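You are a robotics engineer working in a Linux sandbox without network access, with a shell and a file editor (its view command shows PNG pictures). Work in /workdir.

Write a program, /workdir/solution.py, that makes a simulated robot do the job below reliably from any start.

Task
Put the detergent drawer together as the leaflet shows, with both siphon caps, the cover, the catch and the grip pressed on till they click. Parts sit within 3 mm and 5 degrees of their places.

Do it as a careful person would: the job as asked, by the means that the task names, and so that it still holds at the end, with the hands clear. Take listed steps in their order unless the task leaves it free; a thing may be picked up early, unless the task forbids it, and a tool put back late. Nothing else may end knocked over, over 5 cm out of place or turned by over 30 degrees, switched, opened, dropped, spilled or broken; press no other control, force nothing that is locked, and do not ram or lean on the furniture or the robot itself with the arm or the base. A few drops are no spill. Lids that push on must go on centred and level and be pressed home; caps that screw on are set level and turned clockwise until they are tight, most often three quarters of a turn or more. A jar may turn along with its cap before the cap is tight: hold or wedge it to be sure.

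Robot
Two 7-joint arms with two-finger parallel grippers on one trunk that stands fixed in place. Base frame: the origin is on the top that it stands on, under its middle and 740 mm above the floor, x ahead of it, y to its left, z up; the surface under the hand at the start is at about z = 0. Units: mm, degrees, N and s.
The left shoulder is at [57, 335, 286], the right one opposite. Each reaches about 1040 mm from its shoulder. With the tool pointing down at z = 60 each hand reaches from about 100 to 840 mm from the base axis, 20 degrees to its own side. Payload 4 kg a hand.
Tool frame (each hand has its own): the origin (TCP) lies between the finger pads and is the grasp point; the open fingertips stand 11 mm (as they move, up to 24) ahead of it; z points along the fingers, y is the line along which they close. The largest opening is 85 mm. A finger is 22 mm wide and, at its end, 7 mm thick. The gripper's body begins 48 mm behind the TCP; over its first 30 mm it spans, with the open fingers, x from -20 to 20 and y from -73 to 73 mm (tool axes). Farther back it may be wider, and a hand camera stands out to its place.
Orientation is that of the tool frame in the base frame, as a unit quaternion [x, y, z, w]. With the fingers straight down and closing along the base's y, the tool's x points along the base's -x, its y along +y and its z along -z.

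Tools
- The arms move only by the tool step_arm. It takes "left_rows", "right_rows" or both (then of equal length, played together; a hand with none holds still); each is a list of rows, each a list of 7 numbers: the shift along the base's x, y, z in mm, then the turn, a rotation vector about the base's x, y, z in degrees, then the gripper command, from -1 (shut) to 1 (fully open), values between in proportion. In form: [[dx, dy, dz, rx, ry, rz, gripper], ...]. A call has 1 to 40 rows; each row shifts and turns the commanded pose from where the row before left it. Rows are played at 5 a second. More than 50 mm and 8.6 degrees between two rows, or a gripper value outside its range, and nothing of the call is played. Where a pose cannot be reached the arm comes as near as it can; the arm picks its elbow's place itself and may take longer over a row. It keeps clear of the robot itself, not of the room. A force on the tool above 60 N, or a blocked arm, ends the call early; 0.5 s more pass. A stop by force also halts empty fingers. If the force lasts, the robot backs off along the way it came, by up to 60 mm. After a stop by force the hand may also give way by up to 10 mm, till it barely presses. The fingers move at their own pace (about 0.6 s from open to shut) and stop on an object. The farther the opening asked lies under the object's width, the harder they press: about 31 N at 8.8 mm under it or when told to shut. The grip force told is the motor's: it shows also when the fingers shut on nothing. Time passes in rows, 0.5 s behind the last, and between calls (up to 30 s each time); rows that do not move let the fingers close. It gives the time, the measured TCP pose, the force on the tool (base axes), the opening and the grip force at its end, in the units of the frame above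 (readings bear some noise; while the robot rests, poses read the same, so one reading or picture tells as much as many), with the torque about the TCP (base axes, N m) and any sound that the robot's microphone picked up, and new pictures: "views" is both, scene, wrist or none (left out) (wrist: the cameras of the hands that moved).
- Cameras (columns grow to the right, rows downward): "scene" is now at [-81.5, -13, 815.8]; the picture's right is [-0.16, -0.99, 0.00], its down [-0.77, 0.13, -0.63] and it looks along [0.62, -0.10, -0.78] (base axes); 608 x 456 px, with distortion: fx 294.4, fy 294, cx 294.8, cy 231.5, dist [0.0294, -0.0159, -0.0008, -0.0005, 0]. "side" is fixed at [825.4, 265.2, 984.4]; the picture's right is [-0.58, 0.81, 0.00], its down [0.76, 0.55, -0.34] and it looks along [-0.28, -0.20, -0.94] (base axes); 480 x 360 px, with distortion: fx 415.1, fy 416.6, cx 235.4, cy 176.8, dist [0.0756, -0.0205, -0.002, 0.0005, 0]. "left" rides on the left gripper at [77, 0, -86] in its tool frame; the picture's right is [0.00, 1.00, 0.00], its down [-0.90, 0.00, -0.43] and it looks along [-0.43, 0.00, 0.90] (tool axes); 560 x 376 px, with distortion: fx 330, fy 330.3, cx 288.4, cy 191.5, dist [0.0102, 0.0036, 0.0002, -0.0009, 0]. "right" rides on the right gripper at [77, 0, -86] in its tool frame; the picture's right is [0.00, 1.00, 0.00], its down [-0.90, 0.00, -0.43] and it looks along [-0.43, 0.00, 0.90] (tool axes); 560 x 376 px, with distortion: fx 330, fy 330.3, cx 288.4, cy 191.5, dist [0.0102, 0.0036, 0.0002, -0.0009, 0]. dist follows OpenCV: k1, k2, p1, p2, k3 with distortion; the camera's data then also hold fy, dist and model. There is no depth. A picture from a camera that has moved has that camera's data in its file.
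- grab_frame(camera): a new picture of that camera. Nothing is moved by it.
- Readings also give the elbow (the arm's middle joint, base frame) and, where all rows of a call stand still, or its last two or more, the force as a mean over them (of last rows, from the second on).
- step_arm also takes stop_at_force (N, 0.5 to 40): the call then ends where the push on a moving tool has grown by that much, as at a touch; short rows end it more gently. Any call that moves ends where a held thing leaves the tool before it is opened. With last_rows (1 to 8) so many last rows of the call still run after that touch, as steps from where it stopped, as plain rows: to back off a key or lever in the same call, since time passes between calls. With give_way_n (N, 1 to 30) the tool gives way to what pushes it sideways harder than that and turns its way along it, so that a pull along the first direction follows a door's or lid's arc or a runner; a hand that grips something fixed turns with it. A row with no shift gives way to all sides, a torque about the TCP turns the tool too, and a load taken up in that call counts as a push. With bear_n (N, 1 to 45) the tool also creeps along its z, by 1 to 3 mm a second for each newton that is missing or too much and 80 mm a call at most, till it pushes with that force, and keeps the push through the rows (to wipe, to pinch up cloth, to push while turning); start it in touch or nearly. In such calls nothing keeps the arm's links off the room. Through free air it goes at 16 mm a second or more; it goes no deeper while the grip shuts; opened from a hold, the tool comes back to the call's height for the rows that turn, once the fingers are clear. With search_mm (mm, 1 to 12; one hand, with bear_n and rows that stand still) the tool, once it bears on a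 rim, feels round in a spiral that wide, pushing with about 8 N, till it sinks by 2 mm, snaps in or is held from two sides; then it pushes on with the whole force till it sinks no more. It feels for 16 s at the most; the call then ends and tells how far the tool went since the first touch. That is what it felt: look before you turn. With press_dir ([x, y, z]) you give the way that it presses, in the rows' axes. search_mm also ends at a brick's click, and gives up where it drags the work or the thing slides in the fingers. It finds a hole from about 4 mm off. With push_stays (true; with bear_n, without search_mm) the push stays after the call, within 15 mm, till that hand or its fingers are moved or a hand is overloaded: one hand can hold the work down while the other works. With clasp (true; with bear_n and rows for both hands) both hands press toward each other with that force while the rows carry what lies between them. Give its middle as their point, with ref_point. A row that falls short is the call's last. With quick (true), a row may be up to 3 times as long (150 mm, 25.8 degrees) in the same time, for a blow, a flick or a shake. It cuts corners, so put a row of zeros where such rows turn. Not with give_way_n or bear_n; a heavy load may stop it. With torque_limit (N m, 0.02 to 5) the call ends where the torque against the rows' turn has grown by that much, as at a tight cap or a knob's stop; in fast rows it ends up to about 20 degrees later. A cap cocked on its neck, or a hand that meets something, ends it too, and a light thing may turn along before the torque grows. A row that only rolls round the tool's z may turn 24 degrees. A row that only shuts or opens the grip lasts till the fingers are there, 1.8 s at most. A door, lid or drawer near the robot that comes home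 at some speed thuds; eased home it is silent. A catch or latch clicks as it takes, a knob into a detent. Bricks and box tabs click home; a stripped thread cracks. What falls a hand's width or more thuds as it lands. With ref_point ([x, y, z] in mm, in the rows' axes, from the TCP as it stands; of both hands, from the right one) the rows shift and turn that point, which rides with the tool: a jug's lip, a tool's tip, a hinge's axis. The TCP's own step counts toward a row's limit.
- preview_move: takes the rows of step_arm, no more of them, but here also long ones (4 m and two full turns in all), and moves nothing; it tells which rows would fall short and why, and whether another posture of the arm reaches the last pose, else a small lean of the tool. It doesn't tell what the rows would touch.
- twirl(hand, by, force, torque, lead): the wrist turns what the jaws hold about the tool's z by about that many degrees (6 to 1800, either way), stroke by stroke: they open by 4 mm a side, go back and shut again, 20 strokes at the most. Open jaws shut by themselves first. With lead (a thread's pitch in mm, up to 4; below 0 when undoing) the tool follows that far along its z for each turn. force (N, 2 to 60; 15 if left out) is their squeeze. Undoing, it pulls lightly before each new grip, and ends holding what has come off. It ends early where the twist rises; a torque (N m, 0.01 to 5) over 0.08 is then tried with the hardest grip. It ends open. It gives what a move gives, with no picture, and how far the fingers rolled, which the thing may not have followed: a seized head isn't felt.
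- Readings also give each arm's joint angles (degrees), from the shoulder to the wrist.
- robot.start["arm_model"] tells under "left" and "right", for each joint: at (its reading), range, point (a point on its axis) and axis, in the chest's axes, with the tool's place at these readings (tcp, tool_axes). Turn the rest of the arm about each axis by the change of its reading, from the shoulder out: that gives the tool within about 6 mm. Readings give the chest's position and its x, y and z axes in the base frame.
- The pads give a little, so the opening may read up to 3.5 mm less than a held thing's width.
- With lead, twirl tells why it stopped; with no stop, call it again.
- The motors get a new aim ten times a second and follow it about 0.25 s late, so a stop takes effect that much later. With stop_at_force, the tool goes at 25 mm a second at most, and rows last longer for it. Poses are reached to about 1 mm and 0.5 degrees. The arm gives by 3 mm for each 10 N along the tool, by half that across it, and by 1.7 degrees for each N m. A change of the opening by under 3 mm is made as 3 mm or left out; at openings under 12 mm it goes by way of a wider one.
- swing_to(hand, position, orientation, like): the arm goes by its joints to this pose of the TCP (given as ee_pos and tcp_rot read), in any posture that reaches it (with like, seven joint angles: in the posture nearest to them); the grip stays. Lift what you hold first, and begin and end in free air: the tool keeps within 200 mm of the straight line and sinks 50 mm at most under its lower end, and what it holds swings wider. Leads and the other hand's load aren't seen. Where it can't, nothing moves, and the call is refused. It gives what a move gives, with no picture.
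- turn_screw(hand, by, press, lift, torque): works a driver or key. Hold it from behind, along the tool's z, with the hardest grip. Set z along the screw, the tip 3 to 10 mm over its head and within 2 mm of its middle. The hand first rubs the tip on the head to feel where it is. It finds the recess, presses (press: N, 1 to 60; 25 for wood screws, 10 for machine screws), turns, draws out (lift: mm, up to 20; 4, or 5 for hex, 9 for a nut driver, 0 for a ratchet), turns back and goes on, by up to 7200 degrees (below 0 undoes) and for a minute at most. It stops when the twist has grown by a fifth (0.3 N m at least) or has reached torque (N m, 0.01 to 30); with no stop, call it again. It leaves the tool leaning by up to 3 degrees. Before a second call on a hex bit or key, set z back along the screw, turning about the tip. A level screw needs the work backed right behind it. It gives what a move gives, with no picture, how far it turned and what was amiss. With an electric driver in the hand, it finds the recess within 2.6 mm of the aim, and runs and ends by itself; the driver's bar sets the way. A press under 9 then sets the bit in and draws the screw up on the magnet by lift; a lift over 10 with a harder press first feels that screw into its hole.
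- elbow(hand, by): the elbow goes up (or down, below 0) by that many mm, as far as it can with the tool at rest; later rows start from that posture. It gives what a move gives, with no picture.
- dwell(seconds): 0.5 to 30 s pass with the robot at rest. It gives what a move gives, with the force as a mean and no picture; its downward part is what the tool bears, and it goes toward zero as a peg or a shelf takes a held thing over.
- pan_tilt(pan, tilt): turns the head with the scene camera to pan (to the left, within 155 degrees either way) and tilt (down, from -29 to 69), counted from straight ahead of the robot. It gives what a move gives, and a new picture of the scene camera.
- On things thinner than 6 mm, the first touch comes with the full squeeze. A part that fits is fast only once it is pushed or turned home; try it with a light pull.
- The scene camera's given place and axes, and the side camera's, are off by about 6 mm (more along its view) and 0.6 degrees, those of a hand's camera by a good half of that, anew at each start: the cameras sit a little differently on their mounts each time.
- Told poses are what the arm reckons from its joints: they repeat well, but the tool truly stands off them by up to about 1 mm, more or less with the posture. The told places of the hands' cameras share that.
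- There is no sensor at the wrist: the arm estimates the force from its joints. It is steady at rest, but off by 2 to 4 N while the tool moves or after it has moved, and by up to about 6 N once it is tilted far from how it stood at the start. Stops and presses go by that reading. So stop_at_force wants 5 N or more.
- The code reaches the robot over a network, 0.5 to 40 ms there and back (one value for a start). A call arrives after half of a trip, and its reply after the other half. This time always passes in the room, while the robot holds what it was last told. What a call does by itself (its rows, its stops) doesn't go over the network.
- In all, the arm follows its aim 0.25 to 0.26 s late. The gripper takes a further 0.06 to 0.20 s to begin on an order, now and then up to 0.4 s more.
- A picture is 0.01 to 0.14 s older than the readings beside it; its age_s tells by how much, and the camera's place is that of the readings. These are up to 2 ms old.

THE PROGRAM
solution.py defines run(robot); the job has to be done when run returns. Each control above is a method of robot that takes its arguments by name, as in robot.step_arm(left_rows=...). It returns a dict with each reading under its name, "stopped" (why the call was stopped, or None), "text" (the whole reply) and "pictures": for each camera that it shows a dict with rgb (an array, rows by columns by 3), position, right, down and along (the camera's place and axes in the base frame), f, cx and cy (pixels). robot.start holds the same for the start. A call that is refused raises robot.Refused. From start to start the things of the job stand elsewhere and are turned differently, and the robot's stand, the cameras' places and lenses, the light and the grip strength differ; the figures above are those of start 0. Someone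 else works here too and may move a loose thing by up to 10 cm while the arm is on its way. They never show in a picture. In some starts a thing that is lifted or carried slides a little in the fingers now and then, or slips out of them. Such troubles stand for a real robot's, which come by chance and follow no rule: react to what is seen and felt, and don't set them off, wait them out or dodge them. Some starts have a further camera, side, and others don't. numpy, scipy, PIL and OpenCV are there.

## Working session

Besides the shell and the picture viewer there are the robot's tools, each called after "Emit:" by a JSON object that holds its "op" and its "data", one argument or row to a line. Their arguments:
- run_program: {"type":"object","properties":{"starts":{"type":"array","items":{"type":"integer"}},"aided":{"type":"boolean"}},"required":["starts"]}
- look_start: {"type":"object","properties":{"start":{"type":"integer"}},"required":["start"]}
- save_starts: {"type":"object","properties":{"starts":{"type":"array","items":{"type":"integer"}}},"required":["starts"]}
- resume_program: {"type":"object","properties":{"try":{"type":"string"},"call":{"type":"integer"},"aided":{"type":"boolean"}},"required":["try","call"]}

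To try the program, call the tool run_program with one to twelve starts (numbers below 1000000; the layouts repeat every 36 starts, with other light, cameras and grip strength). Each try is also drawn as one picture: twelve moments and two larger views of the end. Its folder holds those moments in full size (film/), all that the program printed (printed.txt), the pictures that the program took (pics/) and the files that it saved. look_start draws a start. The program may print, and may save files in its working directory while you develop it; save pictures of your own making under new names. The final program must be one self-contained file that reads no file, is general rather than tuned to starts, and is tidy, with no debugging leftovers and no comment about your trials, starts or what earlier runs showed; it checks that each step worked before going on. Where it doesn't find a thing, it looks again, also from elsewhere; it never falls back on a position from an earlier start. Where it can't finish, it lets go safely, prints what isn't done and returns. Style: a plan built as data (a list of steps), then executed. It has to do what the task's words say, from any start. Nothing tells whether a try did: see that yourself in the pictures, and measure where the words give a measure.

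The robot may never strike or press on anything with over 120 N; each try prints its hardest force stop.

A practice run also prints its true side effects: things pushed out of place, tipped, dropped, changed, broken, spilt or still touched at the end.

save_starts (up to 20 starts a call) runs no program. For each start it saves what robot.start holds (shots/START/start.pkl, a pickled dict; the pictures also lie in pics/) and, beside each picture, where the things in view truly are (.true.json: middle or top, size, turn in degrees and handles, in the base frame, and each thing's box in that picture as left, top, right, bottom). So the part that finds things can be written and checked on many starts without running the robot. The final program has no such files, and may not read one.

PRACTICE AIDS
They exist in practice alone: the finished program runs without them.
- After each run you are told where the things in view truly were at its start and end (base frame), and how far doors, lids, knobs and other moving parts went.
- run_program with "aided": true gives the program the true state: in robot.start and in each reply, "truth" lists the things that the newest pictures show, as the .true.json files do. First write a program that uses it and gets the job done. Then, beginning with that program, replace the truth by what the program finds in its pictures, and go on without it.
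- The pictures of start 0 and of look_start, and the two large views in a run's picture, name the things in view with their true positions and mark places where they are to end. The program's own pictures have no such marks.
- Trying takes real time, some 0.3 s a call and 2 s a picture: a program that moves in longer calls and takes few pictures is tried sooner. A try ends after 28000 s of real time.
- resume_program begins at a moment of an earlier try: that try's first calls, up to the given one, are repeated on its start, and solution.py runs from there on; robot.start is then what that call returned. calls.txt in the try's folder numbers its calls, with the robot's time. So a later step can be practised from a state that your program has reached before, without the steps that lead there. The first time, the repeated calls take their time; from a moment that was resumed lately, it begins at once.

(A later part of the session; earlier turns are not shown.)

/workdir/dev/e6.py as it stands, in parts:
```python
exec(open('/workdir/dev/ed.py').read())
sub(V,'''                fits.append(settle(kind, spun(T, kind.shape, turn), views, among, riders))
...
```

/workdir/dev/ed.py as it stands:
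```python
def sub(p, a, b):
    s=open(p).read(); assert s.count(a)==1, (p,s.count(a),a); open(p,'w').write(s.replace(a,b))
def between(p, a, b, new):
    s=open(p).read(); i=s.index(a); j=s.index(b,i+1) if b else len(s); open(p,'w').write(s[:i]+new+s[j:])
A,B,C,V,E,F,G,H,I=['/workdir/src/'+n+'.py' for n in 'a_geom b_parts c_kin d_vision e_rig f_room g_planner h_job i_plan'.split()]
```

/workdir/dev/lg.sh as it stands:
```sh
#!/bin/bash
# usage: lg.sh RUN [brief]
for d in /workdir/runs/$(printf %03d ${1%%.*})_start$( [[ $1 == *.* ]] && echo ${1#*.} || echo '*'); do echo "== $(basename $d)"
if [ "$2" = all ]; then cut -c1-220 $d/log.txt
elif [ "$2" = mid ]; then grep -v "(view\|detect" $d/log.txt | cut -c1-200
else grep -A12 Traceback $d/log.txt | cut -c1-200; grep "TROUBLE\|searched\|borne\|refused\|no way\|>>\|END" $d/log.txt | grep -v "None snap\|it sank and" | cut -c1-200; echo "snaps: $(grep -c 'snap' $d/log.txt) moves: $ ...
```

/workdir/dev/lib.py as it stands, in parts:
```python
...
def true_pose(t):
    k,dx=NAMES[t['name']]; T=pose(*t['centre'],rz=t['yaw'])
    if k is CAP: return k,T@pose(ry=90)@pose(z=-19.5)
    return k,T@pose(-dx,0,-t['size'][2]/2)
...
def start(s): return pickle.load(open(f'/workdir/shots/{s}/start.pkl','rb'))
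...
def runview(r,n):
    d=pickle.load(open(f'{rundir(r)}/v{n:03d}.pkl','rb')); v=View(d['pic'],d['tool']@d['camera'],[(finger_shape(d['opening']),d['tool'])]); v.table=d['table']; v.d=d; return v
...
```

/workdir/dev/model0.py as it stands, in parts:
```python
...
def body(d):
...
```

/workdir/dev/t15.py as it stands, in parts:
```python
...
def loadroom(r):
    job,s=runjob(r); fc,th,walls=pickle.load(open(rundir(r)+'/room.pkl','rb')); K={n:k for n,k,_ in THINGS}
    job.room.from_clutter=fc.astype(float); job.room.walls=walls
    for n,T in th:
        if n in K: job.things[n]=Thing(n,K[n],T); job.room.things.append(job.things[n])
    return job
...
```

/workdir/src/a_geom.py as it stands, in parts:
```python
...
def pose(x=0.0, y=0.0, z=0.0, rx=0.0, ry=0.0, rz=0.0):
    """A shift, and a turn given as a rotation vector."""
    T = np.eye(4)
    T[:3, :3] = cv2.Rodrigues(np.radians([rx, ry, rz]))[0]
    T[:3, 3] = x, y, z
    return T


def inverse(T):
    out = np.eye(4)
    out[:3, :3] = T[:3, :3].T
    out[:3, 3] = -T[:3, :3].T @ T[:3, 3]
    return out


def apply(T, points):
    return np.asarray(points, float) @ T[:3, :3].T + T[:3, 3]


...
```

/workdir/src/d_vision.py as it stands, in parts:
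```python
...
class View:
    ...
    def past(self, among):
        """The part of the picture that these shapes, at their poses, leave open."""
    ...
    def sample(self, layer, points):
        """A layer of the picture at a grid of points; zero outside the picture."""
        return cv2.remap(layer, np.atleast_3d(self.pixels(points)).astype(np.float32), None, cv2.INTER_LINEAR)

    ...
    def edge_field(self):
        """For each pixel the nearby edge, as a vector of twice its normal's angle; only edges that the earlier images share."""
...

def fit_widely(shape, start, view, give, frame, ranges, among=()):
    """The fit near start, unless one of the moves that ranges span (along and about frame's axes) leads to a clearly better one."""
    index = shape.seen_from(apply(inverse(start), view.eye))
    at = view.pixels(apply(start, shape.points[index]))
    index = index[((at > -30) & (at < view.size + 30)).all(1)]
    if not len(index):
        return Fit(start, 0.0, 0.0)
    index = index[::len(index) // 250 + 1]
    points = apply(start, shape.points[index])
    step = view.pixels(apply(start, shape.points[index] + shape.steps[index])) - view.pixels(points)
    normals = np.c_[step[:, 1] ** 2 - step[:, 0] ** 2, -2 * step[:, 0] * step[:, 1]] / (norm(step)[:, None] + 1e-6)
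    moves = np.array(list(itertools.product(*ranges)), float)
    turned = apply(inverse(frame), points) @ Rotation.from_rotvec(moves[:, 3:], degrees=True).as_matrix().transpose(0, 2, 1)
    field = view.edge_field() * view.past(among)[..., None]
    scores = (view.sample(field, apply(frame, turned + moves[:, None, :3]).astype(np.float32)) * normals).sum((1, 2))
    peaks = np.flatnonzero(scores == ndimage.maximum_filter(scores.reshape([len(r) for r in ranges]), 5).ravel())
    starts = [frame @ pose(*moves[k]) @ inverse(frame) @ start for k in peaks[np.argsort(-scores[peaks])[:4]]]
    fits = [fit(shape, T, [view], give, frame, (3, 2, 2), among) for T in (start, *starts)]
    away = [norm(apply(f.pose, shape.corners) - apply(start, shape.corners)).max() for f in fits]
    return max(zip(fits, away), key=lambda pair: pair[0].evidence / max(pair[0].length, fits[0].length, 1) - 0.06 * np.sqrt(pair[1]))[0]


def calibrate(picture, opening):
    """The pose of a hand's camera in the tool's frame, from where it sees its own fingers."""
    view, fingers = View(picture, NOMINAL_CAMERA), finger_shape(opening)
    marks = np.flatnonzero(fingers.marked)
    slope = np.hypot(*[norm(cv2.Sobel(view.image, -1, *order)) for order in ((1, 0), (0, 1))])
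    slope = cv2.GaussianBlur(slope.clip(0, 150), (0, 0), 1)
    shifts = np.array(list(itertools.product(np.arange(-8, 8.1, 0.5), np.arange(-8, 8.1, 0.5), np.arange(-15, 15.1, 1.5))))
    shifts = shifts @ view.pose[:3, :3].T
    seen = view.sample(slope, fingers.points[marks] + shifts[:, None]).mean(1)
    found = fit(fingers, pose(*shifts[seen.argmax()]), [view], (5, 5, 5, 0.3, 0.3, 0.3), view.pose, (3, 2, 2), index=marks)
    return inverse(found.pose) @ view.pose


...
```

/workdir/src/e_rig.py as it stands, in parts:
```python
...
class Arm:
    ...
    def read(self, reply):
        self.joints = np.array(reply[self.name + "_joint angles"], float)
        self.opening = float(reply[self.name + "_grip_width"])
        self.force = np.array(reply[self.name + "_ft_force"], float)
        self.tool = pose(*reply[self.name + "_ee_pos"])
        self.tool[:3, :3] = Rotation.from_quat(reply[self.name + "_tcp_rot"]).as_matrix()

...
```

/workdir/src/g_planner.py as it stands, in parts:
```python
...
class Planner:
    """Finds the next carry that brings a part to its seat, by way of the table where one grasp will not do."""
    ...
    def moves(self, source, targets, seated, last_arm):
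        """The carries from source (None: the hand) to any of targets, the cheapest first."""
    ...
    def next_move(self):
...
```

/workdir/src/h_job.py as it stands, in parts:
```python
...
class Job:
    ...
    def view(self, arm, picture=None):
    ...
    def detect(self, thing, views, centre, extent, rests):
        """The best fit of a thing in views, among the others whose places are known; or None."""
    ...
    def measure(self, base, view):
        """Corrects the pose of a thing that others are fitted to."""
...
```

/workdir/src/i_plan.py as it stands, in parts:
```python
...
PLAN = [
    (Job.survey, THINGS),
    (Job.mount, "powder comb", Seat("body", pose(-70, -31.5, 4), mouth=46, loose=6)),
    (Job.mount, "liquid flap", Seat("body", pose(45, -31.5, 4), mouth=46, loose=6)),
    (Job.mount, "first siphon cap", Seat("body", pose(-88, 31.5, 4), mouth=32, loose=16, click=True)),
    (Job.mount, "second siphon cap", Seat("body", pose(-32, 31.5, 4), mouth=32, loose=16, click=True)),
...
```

Emit:
{"op": "run_program", "data": {
  "starts": [18,19,20,21,22,23,24,25,26,27,28,29],
  "aided": true
}}

```text
start 18: the program did not end by itself; ended at 152 s after 73 calls; force stops 0; side effects: none; picture: runs/019_start18/film.png
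truly, at the start (base frame, mm): detergent drawer body middle [470.0, 131.0, 26.0], turned -168.0 degrees; liquid flap middle [696.0, 98.0, 38.0], turned -146.0 degrees; powder comb middle [738.0, 126.0, 38.0], turned -146.0 degrees; drawer front panel middle [284.0, 2.0, 40.0], turned -2.0 degrees; siphon cap middle [461.0, -100.0, 9.0], turned -47.0 degrees; siphon cap middle [490.0, 7.0, 9.0], turned 89.0 degrees; softener cover middle [594.0, -58.0, 13.0], turned -156.0 degrees; release catch middle [401.0, -97.0, 10.0], turned 152.0 degrees; drawer grip middle [448.0, -40.0, 8.0], turned -93.0 degrees; detergent drawer leaflet middle [490.0, -266.0, 133.0], turned 175.0 degrees; slotted drying stand middle [717.0, 112.0, 9.0], turned -146.0 degrees
truly, at the end (base frame, mm): detergent drawer body middle [470.0, 131.0, 26.0], turned -168.0 degrees; liquid flap middle [423.0, 154.0, 37.0], turned -168.0 degrees; powder comb middle [536.0, 177.0, 37.0], turned -168.0 degrees; drawer front panel middle [284.0, 2.0, 40.0], turned -2.0 degrees; siphon cap middle [461.0, -100.0, 9.0], turned -47.0 degrees; siphon cap middle [490.0, 7.0, 9.0], turned 89.0 degrees; softener cover middle [594.0, -58.0, 13.0], turned -156.0 degrees; release catch middle [401.0, -97.0, 10.0], turned 152.0 degrees; drawer grip middle [448.0, -40.0, 8.0], turned -93.0 degrees; slotted drying stand middle [717.0, 112.0, 9.0], turned -146.0 degrees; detergent drawer leaflet middle [490.0, -266.0, 133.0], turned 175.0 degrees

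start 19: the program ran to its end; ended at 583 s after 313 calls; force stops 0; side effects: none; picture: runs/019_start19/film.png
truly, at the start (base frame, mm): detergent drawer body middle [568.0, 120.0, 26.0], turned -79.0 degrees; liquid flap middle [784.0, 55.0, 38.0], turned 165.0 degrees; powder comb middle [833.0, 42.0, 38.0], turned 165.0 degrees; drawer front panel middle [387.0, 90.0, 40.0], turned 17.0 degrees; siphon cap middle [743.0, -142.0, 9.0], turned -111.0 degrees; siphon cap middle [388.0, -109.0, 9.0], turned 113.0 degrees; softener cover middle [477.0, -121.0, 13.0], turned 96.0 degrees; release catch middle [585.0, -62.0, 10.0], turned 87.0 degrees; drawer grip middle [279.0, -92.0, 8.0], turned -129.0 degrees; detergent drawer leaflet middle [628.0, -337.0, 133.0], turned -177.0 degrees
truly, at the end (base frame, mm): detergent drawer body middle [568.0, 111.0, 26.0], turned -78.0 degrees; liquid flap middle [547.0, 64.0, 37.0], turned -78.0 degrees; powder comb middle [522.0, 177.0, 37.0], turned -78.0 degrees; drawer front panel middle [595.0, -14.0, 41.0], turned -78.0 degrees; siphon cap middle [591.0, 153.0, 24.0], turned -94.0 degrees; siphon cap middle [580.0, 208.0, 24.0], turned -152.0 degrees; softener cover middle [585.0, 180.0, 58.0], turned 102.0 degrees; release catch middle [611.0, 63.0, 50.0], turned 9.0 degrees; drawer grip middle [596.0, -19.0, 79.0], turned -78.0 degrees

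start 20: the program ran to its end; ended at 618 s after 325 calls; force stops 0; side effects: none; picture: runs/019_start20/film.png
truly, at the start (base frame, mm): detergent drawer body middle [568.0, 139.0, 26.0], turned -153.0 degrees; liquid flap middle [677.0, -56.0, 38.0], turned 171.0 degrees; powder comb middle [727.0, -64.0, 38.0], turned 171.0 degrees; drawer front panel middle [287.0, 128.0, 40.0], turned -75.0 degrees; siphon cap middle [752.0, 173.0, 9.0], turned -16.0 degrees; siphon cap middle [597.0, -66.0, 9.0], turned -5.0 degrees; softener cover middle [467.0, -64.0, 13.0], turned 167.0 degrees; release catch middle [264.0, -46.0, 10.0], turned -155.0 degrees; drawer grip middle [589.0, -133.0, 8.0], turned 69.0 degrees; detergent drawer leaflet middle [462.0, -305.0, 133.0], turned -178.0 degrees; slotted drying stand middle [702.0, -60.0, 9.0], turned 171.0 degrees
truly, at the end (base frame, mm): detergent drawer body middle [566.0, 141.0, 26.0], turned -152.0 degrees; liquid flap middle [515.0, 149.0, 37.0], turned -152.0 degrees; powder comb middle [617.0, 203.0, 37.0], turned -152.0 degrees; drawer front panel middle [454.0, 81.0, 41.0], turned -152.0 degrees; siphon cap middle [613.0, 130.0, 24.0], turned 93.0 degrees; siphon cap middle [662.0, 156.0, 24.0], turned 150.0 degrees; softener cover middle [638.0, 143.0, 58.0], turned -152.0 degrees; release catch middle [531.0, 87.0, 50.0], turned 49.0 degrees; drawer grip middle [450.0, 79.0, 79.0], turned 28.0 degrees

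start 21: the program ran to its end; ended at 771 s after 411 calls; force stops 0; side effects: none; picture: runs/019_start21/film.png
truly, at the start (base frame, mm): detergent drawer body middle [340.0, 136.0, 26.0], turned 12.0 degrees; liquid flap middle [682.0, -135.0, 38.0], turned -165.0 degrees; powder comb middle [730.0, -122.0, 38.0], turned -165.0 degrees; drawer front panel middle [211.0, -112.0, 40.0], turned 108.0 degrees; siphon cap middle [559.0, -154.0, 9.0], turned -176.0 degrees; siphon cap middle [648.0, 100.0, 9.0], turned -64.0 degrees; softener cover middle [555.0, -61.0, 13.0], turned 2.0 degrees; release catch middle [688.0, 15.0, 10.0], turned -99.0 degrees; drawer grip middle [384.0, -98.0, 8.0], turned -42.0 degrees; detergent drawer leaflet middle [431.0, -314.0, 133.0], turned -174.0 degrees; slotted drying stand middle [706.0, -128.0, 9.0], turned -165.0 degrees
truly, at the end (base frame, mm): detergent drawer body middle [342.0, 139.0, 26.0], turned 12.0 degrees; liquid flap middle [389.0, 117.0, 37.0], turned -168.0 degrees; powder comb middle [276.0, 93.0, 37.0], turned -168.0 degrees; drawer front panel middle [467.0, 166.0, 41.0], turned 12.0 degrees; siphon cap middle [245.0, 151.0, 24.0], turned 23.0 degrees; siphon cap middle [300.0, 163.0, 24.0], turned -18.0 degrees; softener cover middle [273.0, 157.0, 58.0], turned 12.0 degrees; release catch middle [390.0, 182.0, 50.0], turned -92.0 degrees; drawer grip middle [471.0, 167.0, 79.0], turned 12.0 degrees

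start 22: the program ran to its end; ended at 650 s after 348 calls; force stops 0; side effects: none; picture: runs/019_start22/film.png
truly, at the start (base frame, mm): detergent drawer body middle [483.0, 151.0, 26.0], turned 118.0 degrees; liquid flap middle [716.0, -58.0, 38.0], turned -160.0 degrees; powder comb middle [763.0, -41.0, 38.0], turned -160.0 degrees; drawer front panel middle [281.0, 145.0, 40.0], turned -179.0 degrees; siphon cap middle [639.0, -33.0, 9.0], turned -52.0 degrees; siphon cap middle [573.0, -60.0, 9.0], turned -96.0 degrees; softener cover middle [470.0, -124.0, 13.0], turned -162.0 degrees; release catch middle [673.0, -194.0, 10.0], turned 22.0 degrees; drawer grip middle [328.0, -98.0, 8.0], turned -11.0 degrees; detergent drawer leaflet middle [516.0, -334.0, 133.0], turned 177.0 degrees; slotted drying stand middle [739.0, -49.0, 9.0], turned -160.0 degrees
truly, at the end (base frame, mm): detergent drawer body middle [486.0, 156.0, 26.0], turned 118.0 degrees; liquid flap middle [495.0, 208.0, 37.0], turned -62.0 degrees; powder comb middle [548.0, 106.0, 37.0], turned 118.0 degrees; drawer front panel middle [427.0, 270.0, 41.0], turned 118.0 degrees; siphon cap middle [501.0, 60.0, 24.0], turned -61.0 degrees; siphon cap middle [475.0, 110.0, 24.0], turned -62.0 degrees; softener cover middle [488.0, 85.0, 58.0], turned 118.0 degrees; release catch middle [432.0, 191.0, 50.0], turned 140.0 degrees; drawer grip middle [424.0, 274.0, 79.0], turned -62.0 degrees

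start 23: the program ran to its end; ended at 720 s after 357 calls; force stops 0; side effects: none; picture: runs/019_start23/film.png
truly, at the start (base frame, mm): detergent drawer body middle [440.0, 63.0, 26.0], turned -86.0 degrees; liquid flap middle [604.0, 76.0, 38.0], turned -162.0 degrees; powder comb middle [651.0, 92.0, 38.0], turned -162.0 degrees; drawer front panel middle [294.0, 169.0, 40.0], turned -38.0 degrees; siphon cap middle [620.0, -49.0, 9.0], turned 5.0 degrees; siphon cap middle [559.0, -64.0, 9.0], turned -136.0 degrees; softener cover middle [387.0, -161.0, 13.0], turned 165.0 degrees; release catch middle [640.0, -114.0, 10.0], turned 121.0 degrees; drawer grip middle [250.0, -137.0, 8.0], turned -140.0 degrees; detergent drawer leaflet middle [462.0, -330.0, 133.0], turned 179.0 degrees; slotted drying stand middle [627.0, 84.0, 9.0], turned -162.0 degrees
truly, at the end (base frame, mm): detergent drawer body middle [437.0, 69.0, 26.0], turned -87.0 degrees; liquid flap middle [409.0, 26.0, 37.0], turned 94.0 degrees; powder comb middle [402.0, 142.0, 37.0], turned -86.0 degrees; drawer front panel middle [445.0, -57.0, 41.0], turned -87.0 degrees; siphon cap middle [466.0, 108.0, 24.0], turned 98.0 degrees; siphon cap middle [463.0, 163.0, 24.0], turned 94.0 degrees; softener cover middle [465.0, 135.0, 58.0], turned -87.0 degrees; release catch middle [472.0, 16.0, 50.0], turned 34.0 degrees; drawer grip middle [446.0, -61.0, 79.0], turned 93.0 degrees

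start 24: the program ran to its end; ended at 542 s after 293 calls; force stops 0; side effects: none; picture: runs/019_start24/film.png
truly, at the start (base frame, mm): detergent drawer body middle [503.0, 147.0, 26.0], turned -51.0 degrees; liquid flap middle [701.0, 95.0, 38.0], turned 170.0 degrees; powder comb middle [751.0, 87.0, 38.0], turned 170.0 degrees; drawer front panel middle [266.0, 201.0, 40.0], turned -147.0 degrees; siphon cap middle [715.0, -63.0, 9.0], turned -143.0 degrees; siphon cap middle [775.0, -73.0, 9.0], turned -150.0 degrees; softener cover middle [533.0, -76.0, 13.0], turned -92.0 degrees; release catch middle [325.0, 75.0, 10.0], turned -125.0 degrees; drawer grip middle [305.0, -115.0, 8.0], turned -80.0 degrees; detergent drawer leaflet middle [522.0, -269.0, 133.0], turned 175.0 degrees; slotted drying stand middle [726.0, 91.0, 9.0], turned 170.0 degrees
truly, at the end (base frame, mm): detergent drawer body middle [510.0, 144.0, 26.0], turned -51.0 degrees; liquid flap middle [512.0, 92.0, 37.0], turned 129.0 degrees; powder comb middle [439.0, 181.0, 37.0], turned 129.0 degrees; drawer front panel middle [674.0, -42.0, 11.0], turned -32.0 degrees; siphon cap middle [476.0, 235.0, 24.0], turned 128.0 degrees; siphon cap middle [512.0, 192.0, 24.0], turned 55.0 degrees; softener cover middle [494.0, 214.0, 58.0], turned -51.0 degrees; release catch middle [570.0, 121.0, 50.0], turned -176.0 degrees; drawer grip middle [305.0, -115.0, 8.0], turned -80.0 degrees
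Stopped, as no grasp takes the front panel to its seat.  Not fitted: front panel, grip.

start 25: the program ran to its end; ended at 963 s after 555 calls; force stops 0; side effects: none; picture: runs/019_start25/film.png
truly, at the start (base frame, mm): detergent drawer body middle [580.0, 185.0, 26.0], turned -126.0 degrees; liquid flap middle [778.0, 76.0, 38.0], turned 173.0 degrees; powder comb middle [828.0, 70.0, 38.0], turned 173.0 degrees; drawer front panel middle [373.0, 19.0, 40.0], turned 179.0 degrees; siphon cap middle [602.0, -35.0, 9.0], turned -47.0 degrees; siphon cap middle [699.0, -64.0, 9.0], turned -106.0 degrees; softener cover middle [276.0, 20.0, 13.0], turned 14.0 degrees; release catch middle [634.0, -83.0, 10.0], turned -90.0 degrees; drawer grip middle [444.0, -11.0, 8.0], turned 78.0 degrees; detergent drawer leaflet middle [501.0, -310.0, 133.0], turned -176.0 degrees
truly, at the end (base frame, mm): detergent drawer body middle [587.0, 194.0, 26.0], turned -127.0 degrees; liquid flap middle [537.0, 180.0, 37.0], turned -127.0 degrees; powder comb middle [606.0, 272.0, 37.0], turned -127.0 degrees; drawer front panel middle [373.0, 19.0, 40.0], turned 179.0 degrees; siphon cap middle [668.0, 248.0, 24.0], turned 58.0 degrees; siphon cap middle [634.0, 204.0, 24.0], turned 54.0 degrees; softener cover middle [651.0, 226.0, 58.0], turned 53.0 degrees; release catch middle [580.0, 125.0, 57.0], turned 61.0 degrees; drawer grip middle [444.0, -11.0, 8.0], turned 78.0 degrees
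Stopped, as the release catch is nowhere to be seen.  Not fitted: release catch, front panel, grip.

start 26: the simulator could not run this start; take another

start 27: the program did not end by itself; ended at 471 s after 239 calls; force stops 0; side effects: sd catch is still touched; picture: runs/019_start27/film.png
truly, at the start (base frame, mm): detergent drawer body middle [624.0, 219.0, 26.0], turned -155.0 degrees; liquid flap middle [689.0, 7.0, 38.0], turned -154.0 degrees; powder comb middle [733.0, 29.0, 38.0], turned -154.0 degrees; drawer front panel middle [317.0, 98.0, 40.0], turned 151.0 degrees; siphon cap middle [730.0, -175.0, 9.0], turned -175.0 degrees; siphon cap middle [742.0, -105.0, 9.0], turned -151.0 degrees; softener cover middle [243.0, -49.0, 13.0], turned -1.0 degrees; release catch middle [506.0, -115.0, 10.0], turned 150.0 degrees; drawer grip middle [545.0, 43.0, 8.0], turned 166.0 degrees; detergent drawer leaflet middle [550.0, -324.0, 133.0], turned 173.0 degrees; slotted drying stand middle [711.0, 18.0, 9.0], turned -154.0 degrees
truly, at the end (base frame, mm): detergent drawer body middle [625.0, 224.0, 26.0], turned -152.0 degrees; liquid flap middle [574.0, 231.0, 37.0], turned -152.0 degrees; powder comb middle [676.0, 286.0, 37.0], turned -152.0 degrees; drawer front panel middle [317.0, 98.0, 40.0], turned 151.0 degrees; siphon cap middle [672.0, 213.0, 24.0], turned 104.0 degrees; siphon cap middle [721.0, 239.0, 24.0], turned 128.0 degrees; softener cover middle [697.0, 226.0, 58.0], turned 28.0 degrees; release catch middle [592.0, 170.0, 103.0], turned -4.0 degrees; drawer grip middle [545.0, 43.0, 8.0], turned 166.0 degrees; slotted drying stand middle [711.0, 18.0, 9.0], turned -154.0 degrees; medium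 bamboo cane middle [915.0, 0.0, 17.0], turned -180.0 degrees; thick bamboo cane middle [959.0, 0.0, 19.0], turned -180.0 degrees

start 28: the program ran to its end; ended at 646 s after 360 calls; force stops 0; side effects: none; picture: runs/019_start28/film.png
truly, at the start (base frame, mm): detergent drawer body middle [522.0, 115.0, 26.0], turned -73.0 degrees; liquid flap middle [666.0, 5.0, 38.0], turned 174.0 degrees; powder comb middle [716.0, 0.0, 38.0], turned 174.0 degrees; drawer front panel middle [233.0, 114.0, 40.0], turned -50.0 degrees; siphon cap middle [595.0, -167.0, 9.0], turned 130.0 degrees; siphon cap middle [443.0, -123.0, 9.0], turned -122.0 degrees; softener cover middle [559.0, -89.0, 13.0], turned -171.0 degrees; release catch middle [359.0, 43.0, 10.0], turned 25.0 degrees; drawer grip middle [264.0, -109.0, 8.0], turned -100.0 degrees; detergent drawer leaflet middle [484.0, -329.0, 133.0], turned -173.0 degrees; slotted drying stand middle [691.0, 2.0, 9.0], turned 174.0 degrees
truly, at the end (base frame, mm): detergent drawer body middle [529.0, 114.0, 26.0], turned -73.0 degrees; liquid flap middle [511.0, 65.0, 37.0], turned 107.0 degrees; powder comb middle [477.0, 175.0, 37.0], turned -73.0 degrees; drawer front panel middle [566.0, -8.0, 55.0], turned -74.0 degrees; siphon cap middle [548.0, 158.0, 24.0], turned 107.0 degrees; siphon cap middle [532.0, 211.0, 24.0], turned 90.0 degrees; softener cover middle [540.0, 184.0, 59.0], turned -73.0 degrees; release catch middle [576.0, 70.0, 50.0], turned -49.0 degrees; drawer grip middle [264.0, -109.0, 8.0], turned -100.0 degrees
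Stopped, as the front panel is not where it was.  Not fitted: front panel, grip.

start 29: the program ran to its end; ended at 703 s after 359 calls; force stops 0; side effects: none; picture: runs/019_start29/film.png
truly, at the start (base frame, mm): detergent drawer body middle [254.0, 409.0, 26.0], turned 142.0 degrees; liquid flap middle [534.0, 397.0, 38.0], turned -121.0 degrees; powder comb middle [560.0, 440.0, 38.0], turned -121.0 degrees; drawer front panel middle [162.0, 90.0, 40.0], turned -96.0 degrees; siphon cap middle [487.0, 223.0, 9.0], turned 83.0 degrees; siphon cap middle [298.0, 111.0, 9.0], turned -33.0 degrees; softener cover middle [340.0, 206.0, 13.0], turned -136.0 degrees; release catch middle [355.0, 486.0, 10.0], turned -37.0 degrees; drawer grip middle [442.0, 159.0, 8.0], turned 111.0 degrees; detergent drawer leaflet middle [573.0, 60.0, 133.0], turned -132.0 degrees; medium bamboo cane middle [611.0, 541.0, 17.0], turned -135.0 degrees; thick bamboo cane middle [643.0, 572.0, 19.0], turned -135.0 degrees; thin bamboo cane middle [674.0, 603.0, 16.0], turned -135.0 degrees; slotted drying stand middle [547.0, 418.0, 9.0], turned -121.0 degrees; cane rest middle [689.0, 619.0, 7.0], turned -135.0 degrees; thin bamboo cane middle [705.0, 635.0, 16.0], turned -135.0 degrees
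truly, at the end (base frame, mm): detergent drawer body middle [259.0, 408.0, 26.0], turned 142.0 degrees; liquid flap middle [247.0, 457.0, 37.0], turned -38.0 degrees; powder comb middle [337.0, 387.0, 37.0], turned -38.0 degrees; drawer front panel middle [159.0, 487.0, 41.0], turned 142.0 degrees; siphon cap middle [268.0, 361.0, 24.0], turned -38.0 degrees; siphon cap middle [312.0, 326.0, 24.0], turned 29.0 degrees; softener cover middle [290.0, 343.0, 58.0], turned -38.0 degrees; release catch middle [196.0, 418.0, 50.0], turned -74.0 degrees; drawer grip middle [156.0, 489.0, 79.0], turned 142.0 degrees
```

```bash
cd /workdir && for s in 18 27; do echo "== $s"; ls runs/019_start$s | grep -v "pkl\|jpg" | tr '\n' ' '; echo; tail -5 runs/019_start$s/printed.txt | cut -c1-300; grep -v "TRUE\|(view" runs/019_start$s/log.txt | tail -8 | cut -c1-200; tail -3 runs/019_start$s/calls.txt | cut -c1-250; done
```

```text
== 18
calls.txt film film.png log.txt pics printed.txt solution.py 
[55 123s] gripped 27.9 28 [-0.13 -0.31  0.01] [-1.2  0.5  0.6]
[64 133s] in hand 0.87 408 27.9 [-0.23  0.01  0.59] [-0.03 -0.98 -0.  ]
[64 133s] measure body 0.89 2433 [ 0.47 -0.24 -0.2 ] [ 0.06 -0.1  -0.02]
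[64 133s] off 0.39
[67 138s] in hand 0.87 409 27.9 [-0.01  0.01  0.25] [-0.02 -1.25  0.01]
[67 138s] measure body 0.88 2603 [-0.02  0.18 -0.04] [-0.04  0.01 -0.01]
[67 138s] off 0.58
[69 148s] pushed [ 0.58  1.03 -0.35] [-0.9 -1.6  0.7] 0
71 151.2 s step_arm
72 152.3 s dwell
73 152.3 s grab_frame
== 27
calls.txt film film.png log.txt pics printed.txt solution.py 
[214 424s] MOVE release catch left 2 11 23.1 False [674.1  105.89   0.  ]
[218 438s] in hand 0.98 138 23.1 [ 0.82 -0.11  0.16] [ -0.01 -10.6   -0.  ]
[221 444s] set down [-0.31  0.38  1.83] [1.6 1.9 2.3]
[223 447s] MOVE release catch left 0 0 23.7 True [590.79 169.4   39.47]
[227 451s] sight release catch 0.85 161 [ 1.49 -1.59 -0.06] [-0.02  0.21  0.  ]
[227 451s] hole 0.0
[231 457s] gripped 24.0 23.7 [ 0.05 -0.26  0.31] [ 1.  -0.4  0.4]
[239 471s] in hand 1.0 149 24.0 [-1.34 -0.06  2.19] [ 0.02 -1.62  0.  ]
237 470.1 s swing_to
238 471.1 s dwell
239 471.1 s grab_frame
```

```bash
cd /workdir && dev/lg.sh 19 | cut -c1-170 | head -120
```

```text
== 019_start18
snaps: 0 moves: 2
== 019_start19
[249 475s] searched [-0.25  0.31  0.63] [-0.4  1.4  3. ] 3
[310 577s]   >> step_arm stopped in row 13 (left hand): the force on the tool changed by as much as was asked; the commanded pose now lies on the row's line, as far along
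[313 583s] END cpu 107.89 pics 52
snaps: 5 moves: 9
== 019_start20
[190 390s] searched [-1.53 -5.41  3.13] [-3.   0.7  1.1] 1
[325 618s] END cpu 109.29 pics 56
snaps: 5 moves: 10
== 019_start21
[243 481s]   >> swing_to stopped (right hand): the held thing left the tool; the commanded pose is now the measured one None
[243 481s] TROUBLE the release catch has left the fingers
[251 493s] TROUBLE the release catch is not where it was
[258 504s] TROUBLE the release catch is not where it was
[307 584s] TROUBLE the release catch has slid in the fingers
[373 706s] searched [ 0.63  0.06 -1.76] [-1.3 -2.1  1.7] 4
[411 771s] END cpu 125.23 pics 68
snaps: 5 moves: 14
== 019_start22
[225 439s]   >> swing_to stopped (right hand): the held thing left the tool; the commanded pose is now the measured one None
[225 439s] TROUBLE the softener cover has left the fingers
[345 643s]   >> step_arm stopped in row 13 (right hand): the force on the tool changed by as much as was asked; the commanded pose now lies on the row's line, as far alon
[348 650s] END cpu 104.33 pics 58
snaps: 5 moves: 11
== 019_start23
[111 240s] searched [0.94 0.3  1.21] [-2.7  2.4  7.9] 0
[163 361s] TROUBLE the second siphon cap is not where it was
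[220 477s] searched [0.26 0.   1.29] [1.  1.6 9.1] 1
[354 714s] searched [-0.7  -0.18  0.08] [-0.6 -2.1  2.2] 5
[357 720s] END cpu 117.16 pics 58
snaps: 5 moves: 11
== 019_start24
[79 163s] TROUBLE the first siphon cap is not where it was
[254 463s] searched [ 1.06 -0.54 -1.07] [-1.2 -0.2  1.2] 3
[286 514s] TROUBLE the front panel has slid in the fingers
[289 528s]   >> swing_to stopped (left hand): the held thing left the tool; the commanded pose is now the measured one None
[289 528s] TROUBLE the front panel has left the fingers
[292 532s] TROUBLE no grasp takes the front panel to its seat
[292 532s] TROUBLE no grasp takes the front panel to its seat
[292 532s] TROUBLE no grasp takes the front panel to its seat
[292 532s] TROUBLE no grasp takes the front panel to its seat
[292 532s] TROUBLE no grasp takes the front panel to its seat
[292 532s] TROUBLE no grasp takes the front panel to its seat
[293 542s] END cpu 110.33 pics 51
snaps: 4 moves: 9
== 019_start25
[57 129s]   >> step_arm stopped in row 3 (left hand): the held thing left the tool; the commanded pose is now the measured one None
[57 129s] TROUBLE the liquid flap has left the fingers
[58 130s]   >> step_arm stopped in row 2 (left hand): the held thing left the tool; the commanded pose is now the measured one None
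[268 538s] TROUBLE the release catch is not where it was
[290 577s]   >> swing_to stopped (left hand): the held thing left the tool; the commanded pose is now the measured one None
[290 577s] TROUBLE the release catch has left the fingers
[345 693s]   >> step_arm stopped in row 8 (left hand): the held thing left the tool; the commanded pose is now the measured one None
[345 693s] TROUBLE the release catch has left the fingers
[390 749s] TROUBLE the release catch is nowhere to be seen
[431 802s] TROUBLE the release catch is nowhere to be seen
[472 854s] TROUBLE the release catch is nowhere to be seen
[513 906s] TROUBLE the release catch is nowhere to be seen
[554 959s] TROUBLE the release catch is nowhere to be seen
[555 964s] END cpu 134.85 pics 127
snaps: 3 moves: 12
== 019_start27
[213 419s] TROUBLE the release catch has slid in the fingers
snaps: 3 moves: 8
== 019_start28
[250 476s] searched [ 0.28 -1.27  0.18] [-0.6 -1.3  2.1] 3
[286 542s] borne [ 0.75 -0.79 12.06] [-0.8  0.  10.6] 4
[296 557s] TROUBLE the front panel is not home
[307 577s] TROUBLE the front panel is not where it was
[312 581s] TROUBLE the front panel is not where it was
[317 586s] TROUBLE the front panel is not where it was
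[327 598s] TROUBLE the front panel is not where it was
[337 611s] TROUBLE the front panel is not where it was
[347 624s] TROUBLE the front panel is not where it was
[357 636s] TROUBLE the front panel is not where it was
[360 646s] END cpu 122.36 pics 68
snaps: 4 moves: 15
== 019_start29
[2 25s] no way [-41.4  -0.2   3.9  52.3  -0.4 101.9  90.2] [ 77.27  -9.77   0.   109.15  -7.57 104.95 162.42]
[2 25s] no way [-41.4  -0.2   3.9  52.3  -0.4 101.9  90.2] [ 62.7   -9.87   0.   110.2  -16.87  96.32  98.3 ]
[2 25s] no way [ 49.5   0.    4.2  51.9   0.4 102.1 -90. ] [ 133.7    39.85   60.     56.09  -13.77  100.89 -129.48]
[2 25s] no way [-41.4  -0.2   3.9  52.3  -0.4 101.9  90.2] [167.41 -38.75  20.   117.05  18.95  91.13 -45.7 ]
[2 25s] no way [ 49.5   0.    4.2  51.9   0.4 102.1 -90. ] [ 139.06   27.65   40.     72.42   10.38   83.81 -120.55]
[2 25s] no way [-41.4  -0.2   3.9  52.3  -0.4 101.9  90.2] [107.27 -19.23  20.    90.86  -9.41 103.6   40.88]
[2 25s] no way [-41.4  -0.2   3.9  52.3  -0.4 101.9  90.2] [  68.26   -8.08  -40.    105.75    0.47  105.31 -166.74]
[100 249s]   >> swing_to stopped (left hand): the held thing left the tool; the commanded pose is now the measured one None
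[100 249s] TROUBLE the first siphon cap has left the fingers
[212 470s] TROUBLE the softener cover is not where it was
[273 558s] searched [ 1.59 -0.97 -0.4 ] [-0.4 -1.3  3.3] 3
[355 695s]   >> step_arm stopped in row 13 (left hand): the force on the tool changed by as much as was asked; the commanded pose now lies on the row's line, as far along
[359 703s] END cpu 142.39 pics 62
snaps: 5 moves: 12
```

```bash
cd /workdir && ls -la runs/019_start18/ | tail -8; ls runs/019_start18/*.pkl runs/019_start18/o*.jpg | tail -30 | xargs -n1 basename | tr '\n' ' '; echo; ls runs/019_start27/v*.pkl | tail -1; tail -4 runs/019_start18/log.txt | cut -c1-200; free -m; cat /sys/fs/cgroup/memory.max /sys/fs/cgroup/memory.peak /sys/fs/cgroup/memory.events 2>/dev/null; df -h /workdir | tail -1; du -sh runs; dmesg 2>/dev/null | tail -5; python -c "import cv2; print(cv2.__version__, cv2.getNumThreads())"
```

```text
-rw-r--r--  1 agent agent  634693 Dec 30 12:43 v010.pkl
-rw-r--r--  1 agent agent  634693 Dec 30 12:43 v011.pkl
-rw-r--r--  1 agent agent  634520 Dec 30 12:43 v012.pkl
-rw-r--r--  1 agent agent  634893 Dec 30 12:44 v013.pkl
-rw-r--r--  1 agent agent  635066 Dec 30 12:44 v014.pkl
-rw-r--r--  1 agent agent  634430 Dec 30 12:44 v015.pkl
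-rw-r--r--  1 agent agent  634430 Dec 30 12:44 v016.pkl
-rw-r--r--  1 agent agent  634257 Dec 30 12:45 v017.pkl
o004.jpg o005.jpg o006.jpg o007.jpg o008.jpg o010.jpg o011.jpg o012.jpg o013.jpg o015.jpg o016.jpg room.pkl v000.pkl v001.pkl v002.pkl v003.pkl v004.pkl v005.pkl v006.pkl v007.pkl v008.pkl v009.pkl v010.pkl v011.pkl v012.pkl v013.pkl v014.pkl v015.pkl v016.pkl v017.pkl 
runs/019_start27/v042.pkl
[67 138s] measure body 0.88 2603 [-0.02  0.18 -0.04] [-0.04  0.01 -0.01]
[67 138s]   (view 16 )
[67 138s] off 0.58
[69 148s] pushed [ 0.58  1.03 -0.35] [-0.9 -1.6  0.7] 0
               total        used        free      shared  buff/cache   available
Mem:            3984         325        3707          13         150        3658
Swap:              0           0           0
/dev/vda        252G  4.1G   78G   6% /
2.5G	runs
4.12.0 2
```

```bash
cd /workdir && cat > dev/t22.py <<'EOF'
import faulthandler,resource; faulthandler.enable()
exec(open('/workdir/dev/t15.py').read().split("if __name__")[0])
rss=lambda:resource.getrusage(resource.RUSAGE_SELF).ru_maxrss//1024
for r,n in (('19.18',17),('19.27',42)):
    job=loadroom(r); body=job.things['body']; v=runview(r,n); print(r,rss())
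    t=[t for t in v.d['truth'] if 'body' in t['name']][0]; body.pose=true_pose(t)[1]
    note=lambda *a:None
    for k in range(25):
        body.pose=true_pose(t)[1]@pose(*np.random.randn(2),0,0,0,np.random.randn()*.3); job.measure(body,v)
    print(rss())
EOF
python dev/t22.py; cat runs/019_start18/printed.txt | head; ulimit -a | grep -i "mem\|proc"; ps aux --sort=-rss | head -5 | cut -c1-200
```

```text
19.18 492
max locked memory           (kbytes, -l) 8192
max memory size             (kbytes, -m) unlimited
max user processes                  (-u) 15873
virtual memory              (kbytes, -v) unlimited
USER       PID %CPU %MEM    VSZ   RSS TTY      STAT START   TIME COMMAND
root         1  0.3  0.3  66400 13772 ?        S<Ll 03:21   2:15 /process_api --firecracker-init --addr 0.0.0.0:2024 --max-ws-buffer-size 32768 --block-local-connections --log-vsock-port 5002 --contro
agent     6781  0.0  0.1   7112  4232 ?        R    13:10   0:00 ps aux --sort=-rss
agent      434  0.0  0.0   6100  3624 ?        Ss   03:21   0:00 bash /dev/fd/3Traceback (most recent call last):
  File "/workdir/dev/t22.py", line 9, in <module>
    body.pose=true_pose(t)[1]@pose(*np.random.randn(2),0,0,0,np.random.randn()*.3); job.measure(body,v)
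                                                                                    ~~~~~~~~~~~^^^^^^^^
  File "/workdir/src/h_job.py", line 280, in measure
    raise self.miss(base)
Failed: the body is not where it was
```

```bash
cd /workdir && for d in runs/019_*; do echo $(basename $d) $(stat -c %y $d/v000.pkl 2>/dev/null| cut -c12-19) $(stat -c %y $d/log.txt 2>/dev/null | cut -c12-19); done; cat > dev/t22.py <<'EOF'
import faulthandler,resource,tracemalloc; faulthandler.enable()
exec(open('/workdir/dev/t15.py').read().split("if __name__")[0])
rss=lambda:resource.getrusage(resource.RUSAGE_SELF).ru_maxrss//1024
print('imports',rss()); note=lambda *a:None
tracemalloc.start()
def peak(n): print(n,rss(),tracemalloc.get_traced_memory()[1]>>20); tracemalloc.reset_peak()
for r,n in (('19.18',17),('19.27',42)):
    job=loadroom(r); peak('job'); body=job.things['body']; v=runview(r,n); T=body.pose
    for k in range(12):
        body.pose=T@pose(*np.random.randn(2),0,0,0,np.random.randn()*.3)
        with contextlib.suppress(Failed): job.measure(body,v)
    peak('measure')
    views=[runview(r,n) for n in range(2,8)]; peak('views')
    for name in ('body','grip','first siphon cap'): job.detect(job.things[name],views,480*job.room.along,560,job.things[name].kind.rests); peak('detect')
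    Planner(job.room,job.things['first siphon cap'],body,PLAN[3][2],job.arm,[]).next_move(); peak('plan')
EOF
python dev/t22.py
```

```text
019_start18 12:39:09 12:45:00
019_start19 12:39:08 12:55:04
019_start20 12:39:38 12:56:12
019_start21 12:39:20 12:58:59
019_start22 12:39:38 12:56:47
019_start23 12:39:09 12:58:13
019_start24 12:39:22 12:54:22
019_start25 12:39:08 13:01:23
019_start27 12:39:21 12:52:40
019_start28 12:39:37 12:56:44
019_start29 12:39:23 12:57:29
imports 87
job 493 367
measure 727 625
views 727 67
detect 727 94
detect 727 149
detect 727 149
plan 727 93
job 727 449
measure 777 644
views 777 137
detect 777 98
detect 777 153
detect 777 153
plan 777 92
```

```bash
cd /workdir && python - <<'EOF'
exec(open('/workdir/dev/ed.py').read())
sub(V,'''    turned = apply(inverse(frame), points) @ Rotation.from_rotvec(moves[:, 3:], degrees=True).as_matrix().transpose(0, 2, 1)
    field = view.edge_field() * view.past(among)[..., None]
    scores = (view.sample(field, apply(frame, turned + moves[:, None, :3]).astype(np.float32)) * normals).sum((1, 2))
''','''    field = view.edge_field() * view.past(among)[..., None]

    def score(moves):
        turned = apply(inverse(frame), points) @ Rotation.from_rotvec(moves[:, 3:], degrees=True).as_matrix().transpose(0, 2, 1)
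        return (view.sample(field, apply(frame, turned + moves[:, None, :3])) * normals).sum((1, 2))

    scores = in_batches(score, moves)
''')
sub(V,'''    seen = view.sample(slope, fingers.points[marks] + shifts[:, None]).mean(1)
''','''    seen = in_batches(lambda some: view.sample(slope, fingers.points[marks] + some[:, None]).mean(1), shifts)
''')
sub(V,'''def fit_widely(''','''def in_batches(function, items):
    return np.concatenate([function(items[k:k + 100]) for k in range(0, len(items), 100)])


def fit_widely(''')
EOF
time python dev/t22.py | tr '\n' ';'; echo; for s in 24 28; do dev/lg.sh 19.$s all | grep -A75 "MOVE front panel" | head -62 | cut -c1-175; done
```

```text
imports 87;job 163 65;measure 163 25;views 167 67;detect 197 94;detect 264 149;detect 265 149;plan 265 93;job 270 147;measure 270 95;views 270 137;detect 270 98;detect 318 153;detect 318 153;plan 318 92;
[265 481s] MOVE front panel left 7 7 14 True [592.57  44.03   4.59]
[270 493s] sight front panel 0.98 920 [-0.55 -3.76  1.51] [0.01 0.13 0.03]
[270 493s]   (view 46 )
[274 499s] gripped 13.7 14 [ 0.21 -0.37  0.92] [0.  0.  0.4]
[278 502s]    TRUE 47 drawer front panel tool [ 5.23  0.42 17.99] world [  1.17  -2.61 -18.52] tilt 1 0 down [0.13 0.   0.99]
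[283 510s]    TRUE 48 drawer front panel tool [ 2.66  0.28 19.32] world [  0.34  -0.14 -19.5 ] tilt 1 0 down [ 0.13 -0.    0.99]
[283 510s] in hand 0.36 786 8.0 [ 0.15 -0.17  0.48] [-0.06 -0.   -0.24]
[283 510s] measure body 0.93 1918 [0.71 2.83 0.03] [-0.08 -0.11  0.06]
[283 510s]   (view 48 )
[283 510s] off 3.02
[286 514s]    TRUE 49 drawer front panel tool [ 2.98  0.78 18.56] world [  1.    -0.43 -18.78] tilt 0 1 down [ 0.13 -0.01  0.99]
[286 514s] in hand 0.83 656 8.0 [ 3.81  0.19 18.16] [ 0.06 -1.1   0.37]
[286 514s] measure body 0.94 1722 [-0.57  0.12 -0.33] [-0.03 -0.07 -0.02]
[286 514s]   (view 49 )
[286 514s] TROUBLE the front panel has slid in the fingers
[287 519s] MOVE front panel left 8 6 8.0 False [652.02 -46.51   0.  ]
[289 528s]   >> swing_to stopped (left hand): the held thing left the tool; the commanded pose is now the measured one None
[289 528s] TROUBLE the front panel has left the fingers
[292 532s] detect front panel [(0.95, 376, array([675., -41.,  13.])), (0.86, 307, array([666., -36.,  14.])), (0.71, 182, array([679., -35.,  10.]))]
[292 532s]   (view 50 )
[292 532s] TROUBLE no grasp takes the front panel to its seat
[292 532s] TROUBLE no grasp takes the front panel to its seat
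[292 532s] TROUBLE no grasp takes the front panel to its seat
[292 532s] TROUBLE no grasp takes the front panel to its seat
[292 532s] TROUBLE no grasp takes the front panel to its seat
[292 532s] TROUBLE no grasp takes the front panel to its seat
[293 542s] END cpu 110.33 pics 51
[262 496s] MOVE front panel left 0 0 14 True [564.25 -11.59   0.55]
[267 511s] sight front panel 0.94 913 [-0.19  0.45 -0.42] [-0.   -0.19  0.08]
[267 511s]   (view 44 )
[271 516s] gripped 13.7 14 [ 0.12 -0.32 -0.2 ] [-1.2 -0.1  3.6]
[275 519s]    TRUE 45 drawer front panel tool [ 0.08  0.4  -1.45] world [-0.32  0.26  1.44] tilt 1 0 down [-0.01  0.    1.  ]
[280 526s]    TRUE 46 drawer front panel tool [ 0.69  0.93 -1.56] world [-0.95  0.7   1.55] tilt 0 1 down [0.01 0.01 1.  ]
[280 526s] in hand 0.89 939 13.7 [ 0.28 -0.06  0.58] [-0.02 -0.07 -0.13]
[280 526s] measure body 0.98 1643 [ 1.81 -1.34  0.22] [-0.26  0.3  -0.07]
[280 526s]   (view 46 )
[280 526s] off 1.97
[283 530s]    TRUE 47 drawer front panel tool [ 1.    0.65 -1.64] world [-1.14  0.34  1.64] tilt 1 0 down [-0.  0.  1.]
[283 530s] in hand 0.89 938 13.7 [ 0.29 -0.04  0.69] [-0.06 -0.05 -0.11]
[283 530s] measure body 0.97 1806 [ 0.08  0.09 -0.39] [-0.03 -0.01 -0.11]
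[283 530s]   (view 47 )
[283 530s] off 0.32
[285 540s] pushed [ 1.05  0.41 14.26] [ 0.1 -1.6  0.9] 4
[286 542s] borne [ 0.75 -0.79 12.06] [-0.8  0.  10.6] 4
[292 548s] measure body 0.97 2019 [ 1.31 -0.44 -0.06] [-0.05 -0.04  0.45]
[292 548s]   (view 48 )
[294 553s] touched [ 0.16 -0.24 14.69] [-1.5 -2.9  3.3] 4
[295 555s] pressed 18 [ 0.16 -2.44 13.69] [-4.6 -0.7 18.2] 4
[296 557s] TROUBLE the front panel is not home
[298 558s] detect front panel []
[298 558s]   (view 49 )
[302 564s] detect front panel [(0.79, 259, array([565.,  -9.,  41.])), (0.78, 204, array([566., -18.,  41.]))]
[302 564s]   (view 50 )
[302 564s] MOVE front panel left 0 0 14 True [568.08 -13.07   0.91]
[307 577s] sight front panel 0.58 911 [0.47 1.01 1.17] [0.17 0.13 0.19]
[307 577s]   (view 51 )
[307 577s] TROUBLE the front panel is not where it was
[309 578s] detect front panel [(0.62, 154, array([568., -16.,  41.])), (0.62, 150, array([566.,  -8.,  41.]))]
[309 578s]   (view 52 )
[309 578s] MOVE front panel left 0 0 14 True [568.08 -13.07   0.91]
[312 581s] sight front panel 0.54 927 [ 0.05 -0.33  1.07] [0.04 0.08 0.07]
[312 581s]   (view 53 )
[312 581s] TROUBLE the front panel is not where it was
[314 583s] detect front panel [(0.61, 148, array([568., -16.,  41.]))]
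[314 583s]   (view 54 )
[314 583s] MOVE front panel left 0 0 14 True [568.08 -13.07   0.91]
[317 586s] sight front panel 0.54 926 [-0.04 -0.1   1.11] [0.03 0.09 0.07]
[317 586s]   (view 55 )
[317 586s] TROUBLE the front panel is not where it was
[319 587s] detect front panel []
[319 587s]   (view 56 )
[323 592s] detect front panel [(0.83, 233, array([564.,  -9.,  42.])), (0.82, 232, array([567., -17.,  42.])), (0.66, 125, array([597.,  -8.,  41.]))]
[323 592s]   (view 57 )
[323 592s] MOVE front panel left 0 0 14 True [568.08 -13.07   0.91]
[327 598s] sight front panel 0.56 912 [1.35 0.69 1.8 ] [0.17 0.14 0.09]
[327 598s]   (view 58 )
[327 598s] TROUBLE the front panel is not where it was
[329 599s] detect front panel []
[329 599s]   (view 59 )
[333 605s] detect front panel [(0.82, 231, array([565., -18.,  41.])), (0.81, 224, array([564.,  -9.,  42.])), (0.62, 108, array([594.,  -1.,  41.]))]
[333 605s]   (view 60 )
[333 605s] MOVE front panel left 0 0 14 True [568.08 -13.07   0.91]
[337 611s] sight front panel 0.57 926 [2.41 1.44 1.18] [0.01 0.08 0.38]
[337 611s]   (view 61 )
[337 611s] TROUBLE the front panel is not where it was
[339 612s] detect front panel []
[339 612s]   (view 62 )
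[343 618s] detect front panel [(0.8, 218, array([565.,  -9.,  42.])), (0.79, 214, array([560., -19.,  41.])), (0.61, 102, array([597.,  -8.,  41.]))]
[343 618s]   (view 63 )
real	2m2.491s
user	2m1.927s
sys	0m0.950s
```

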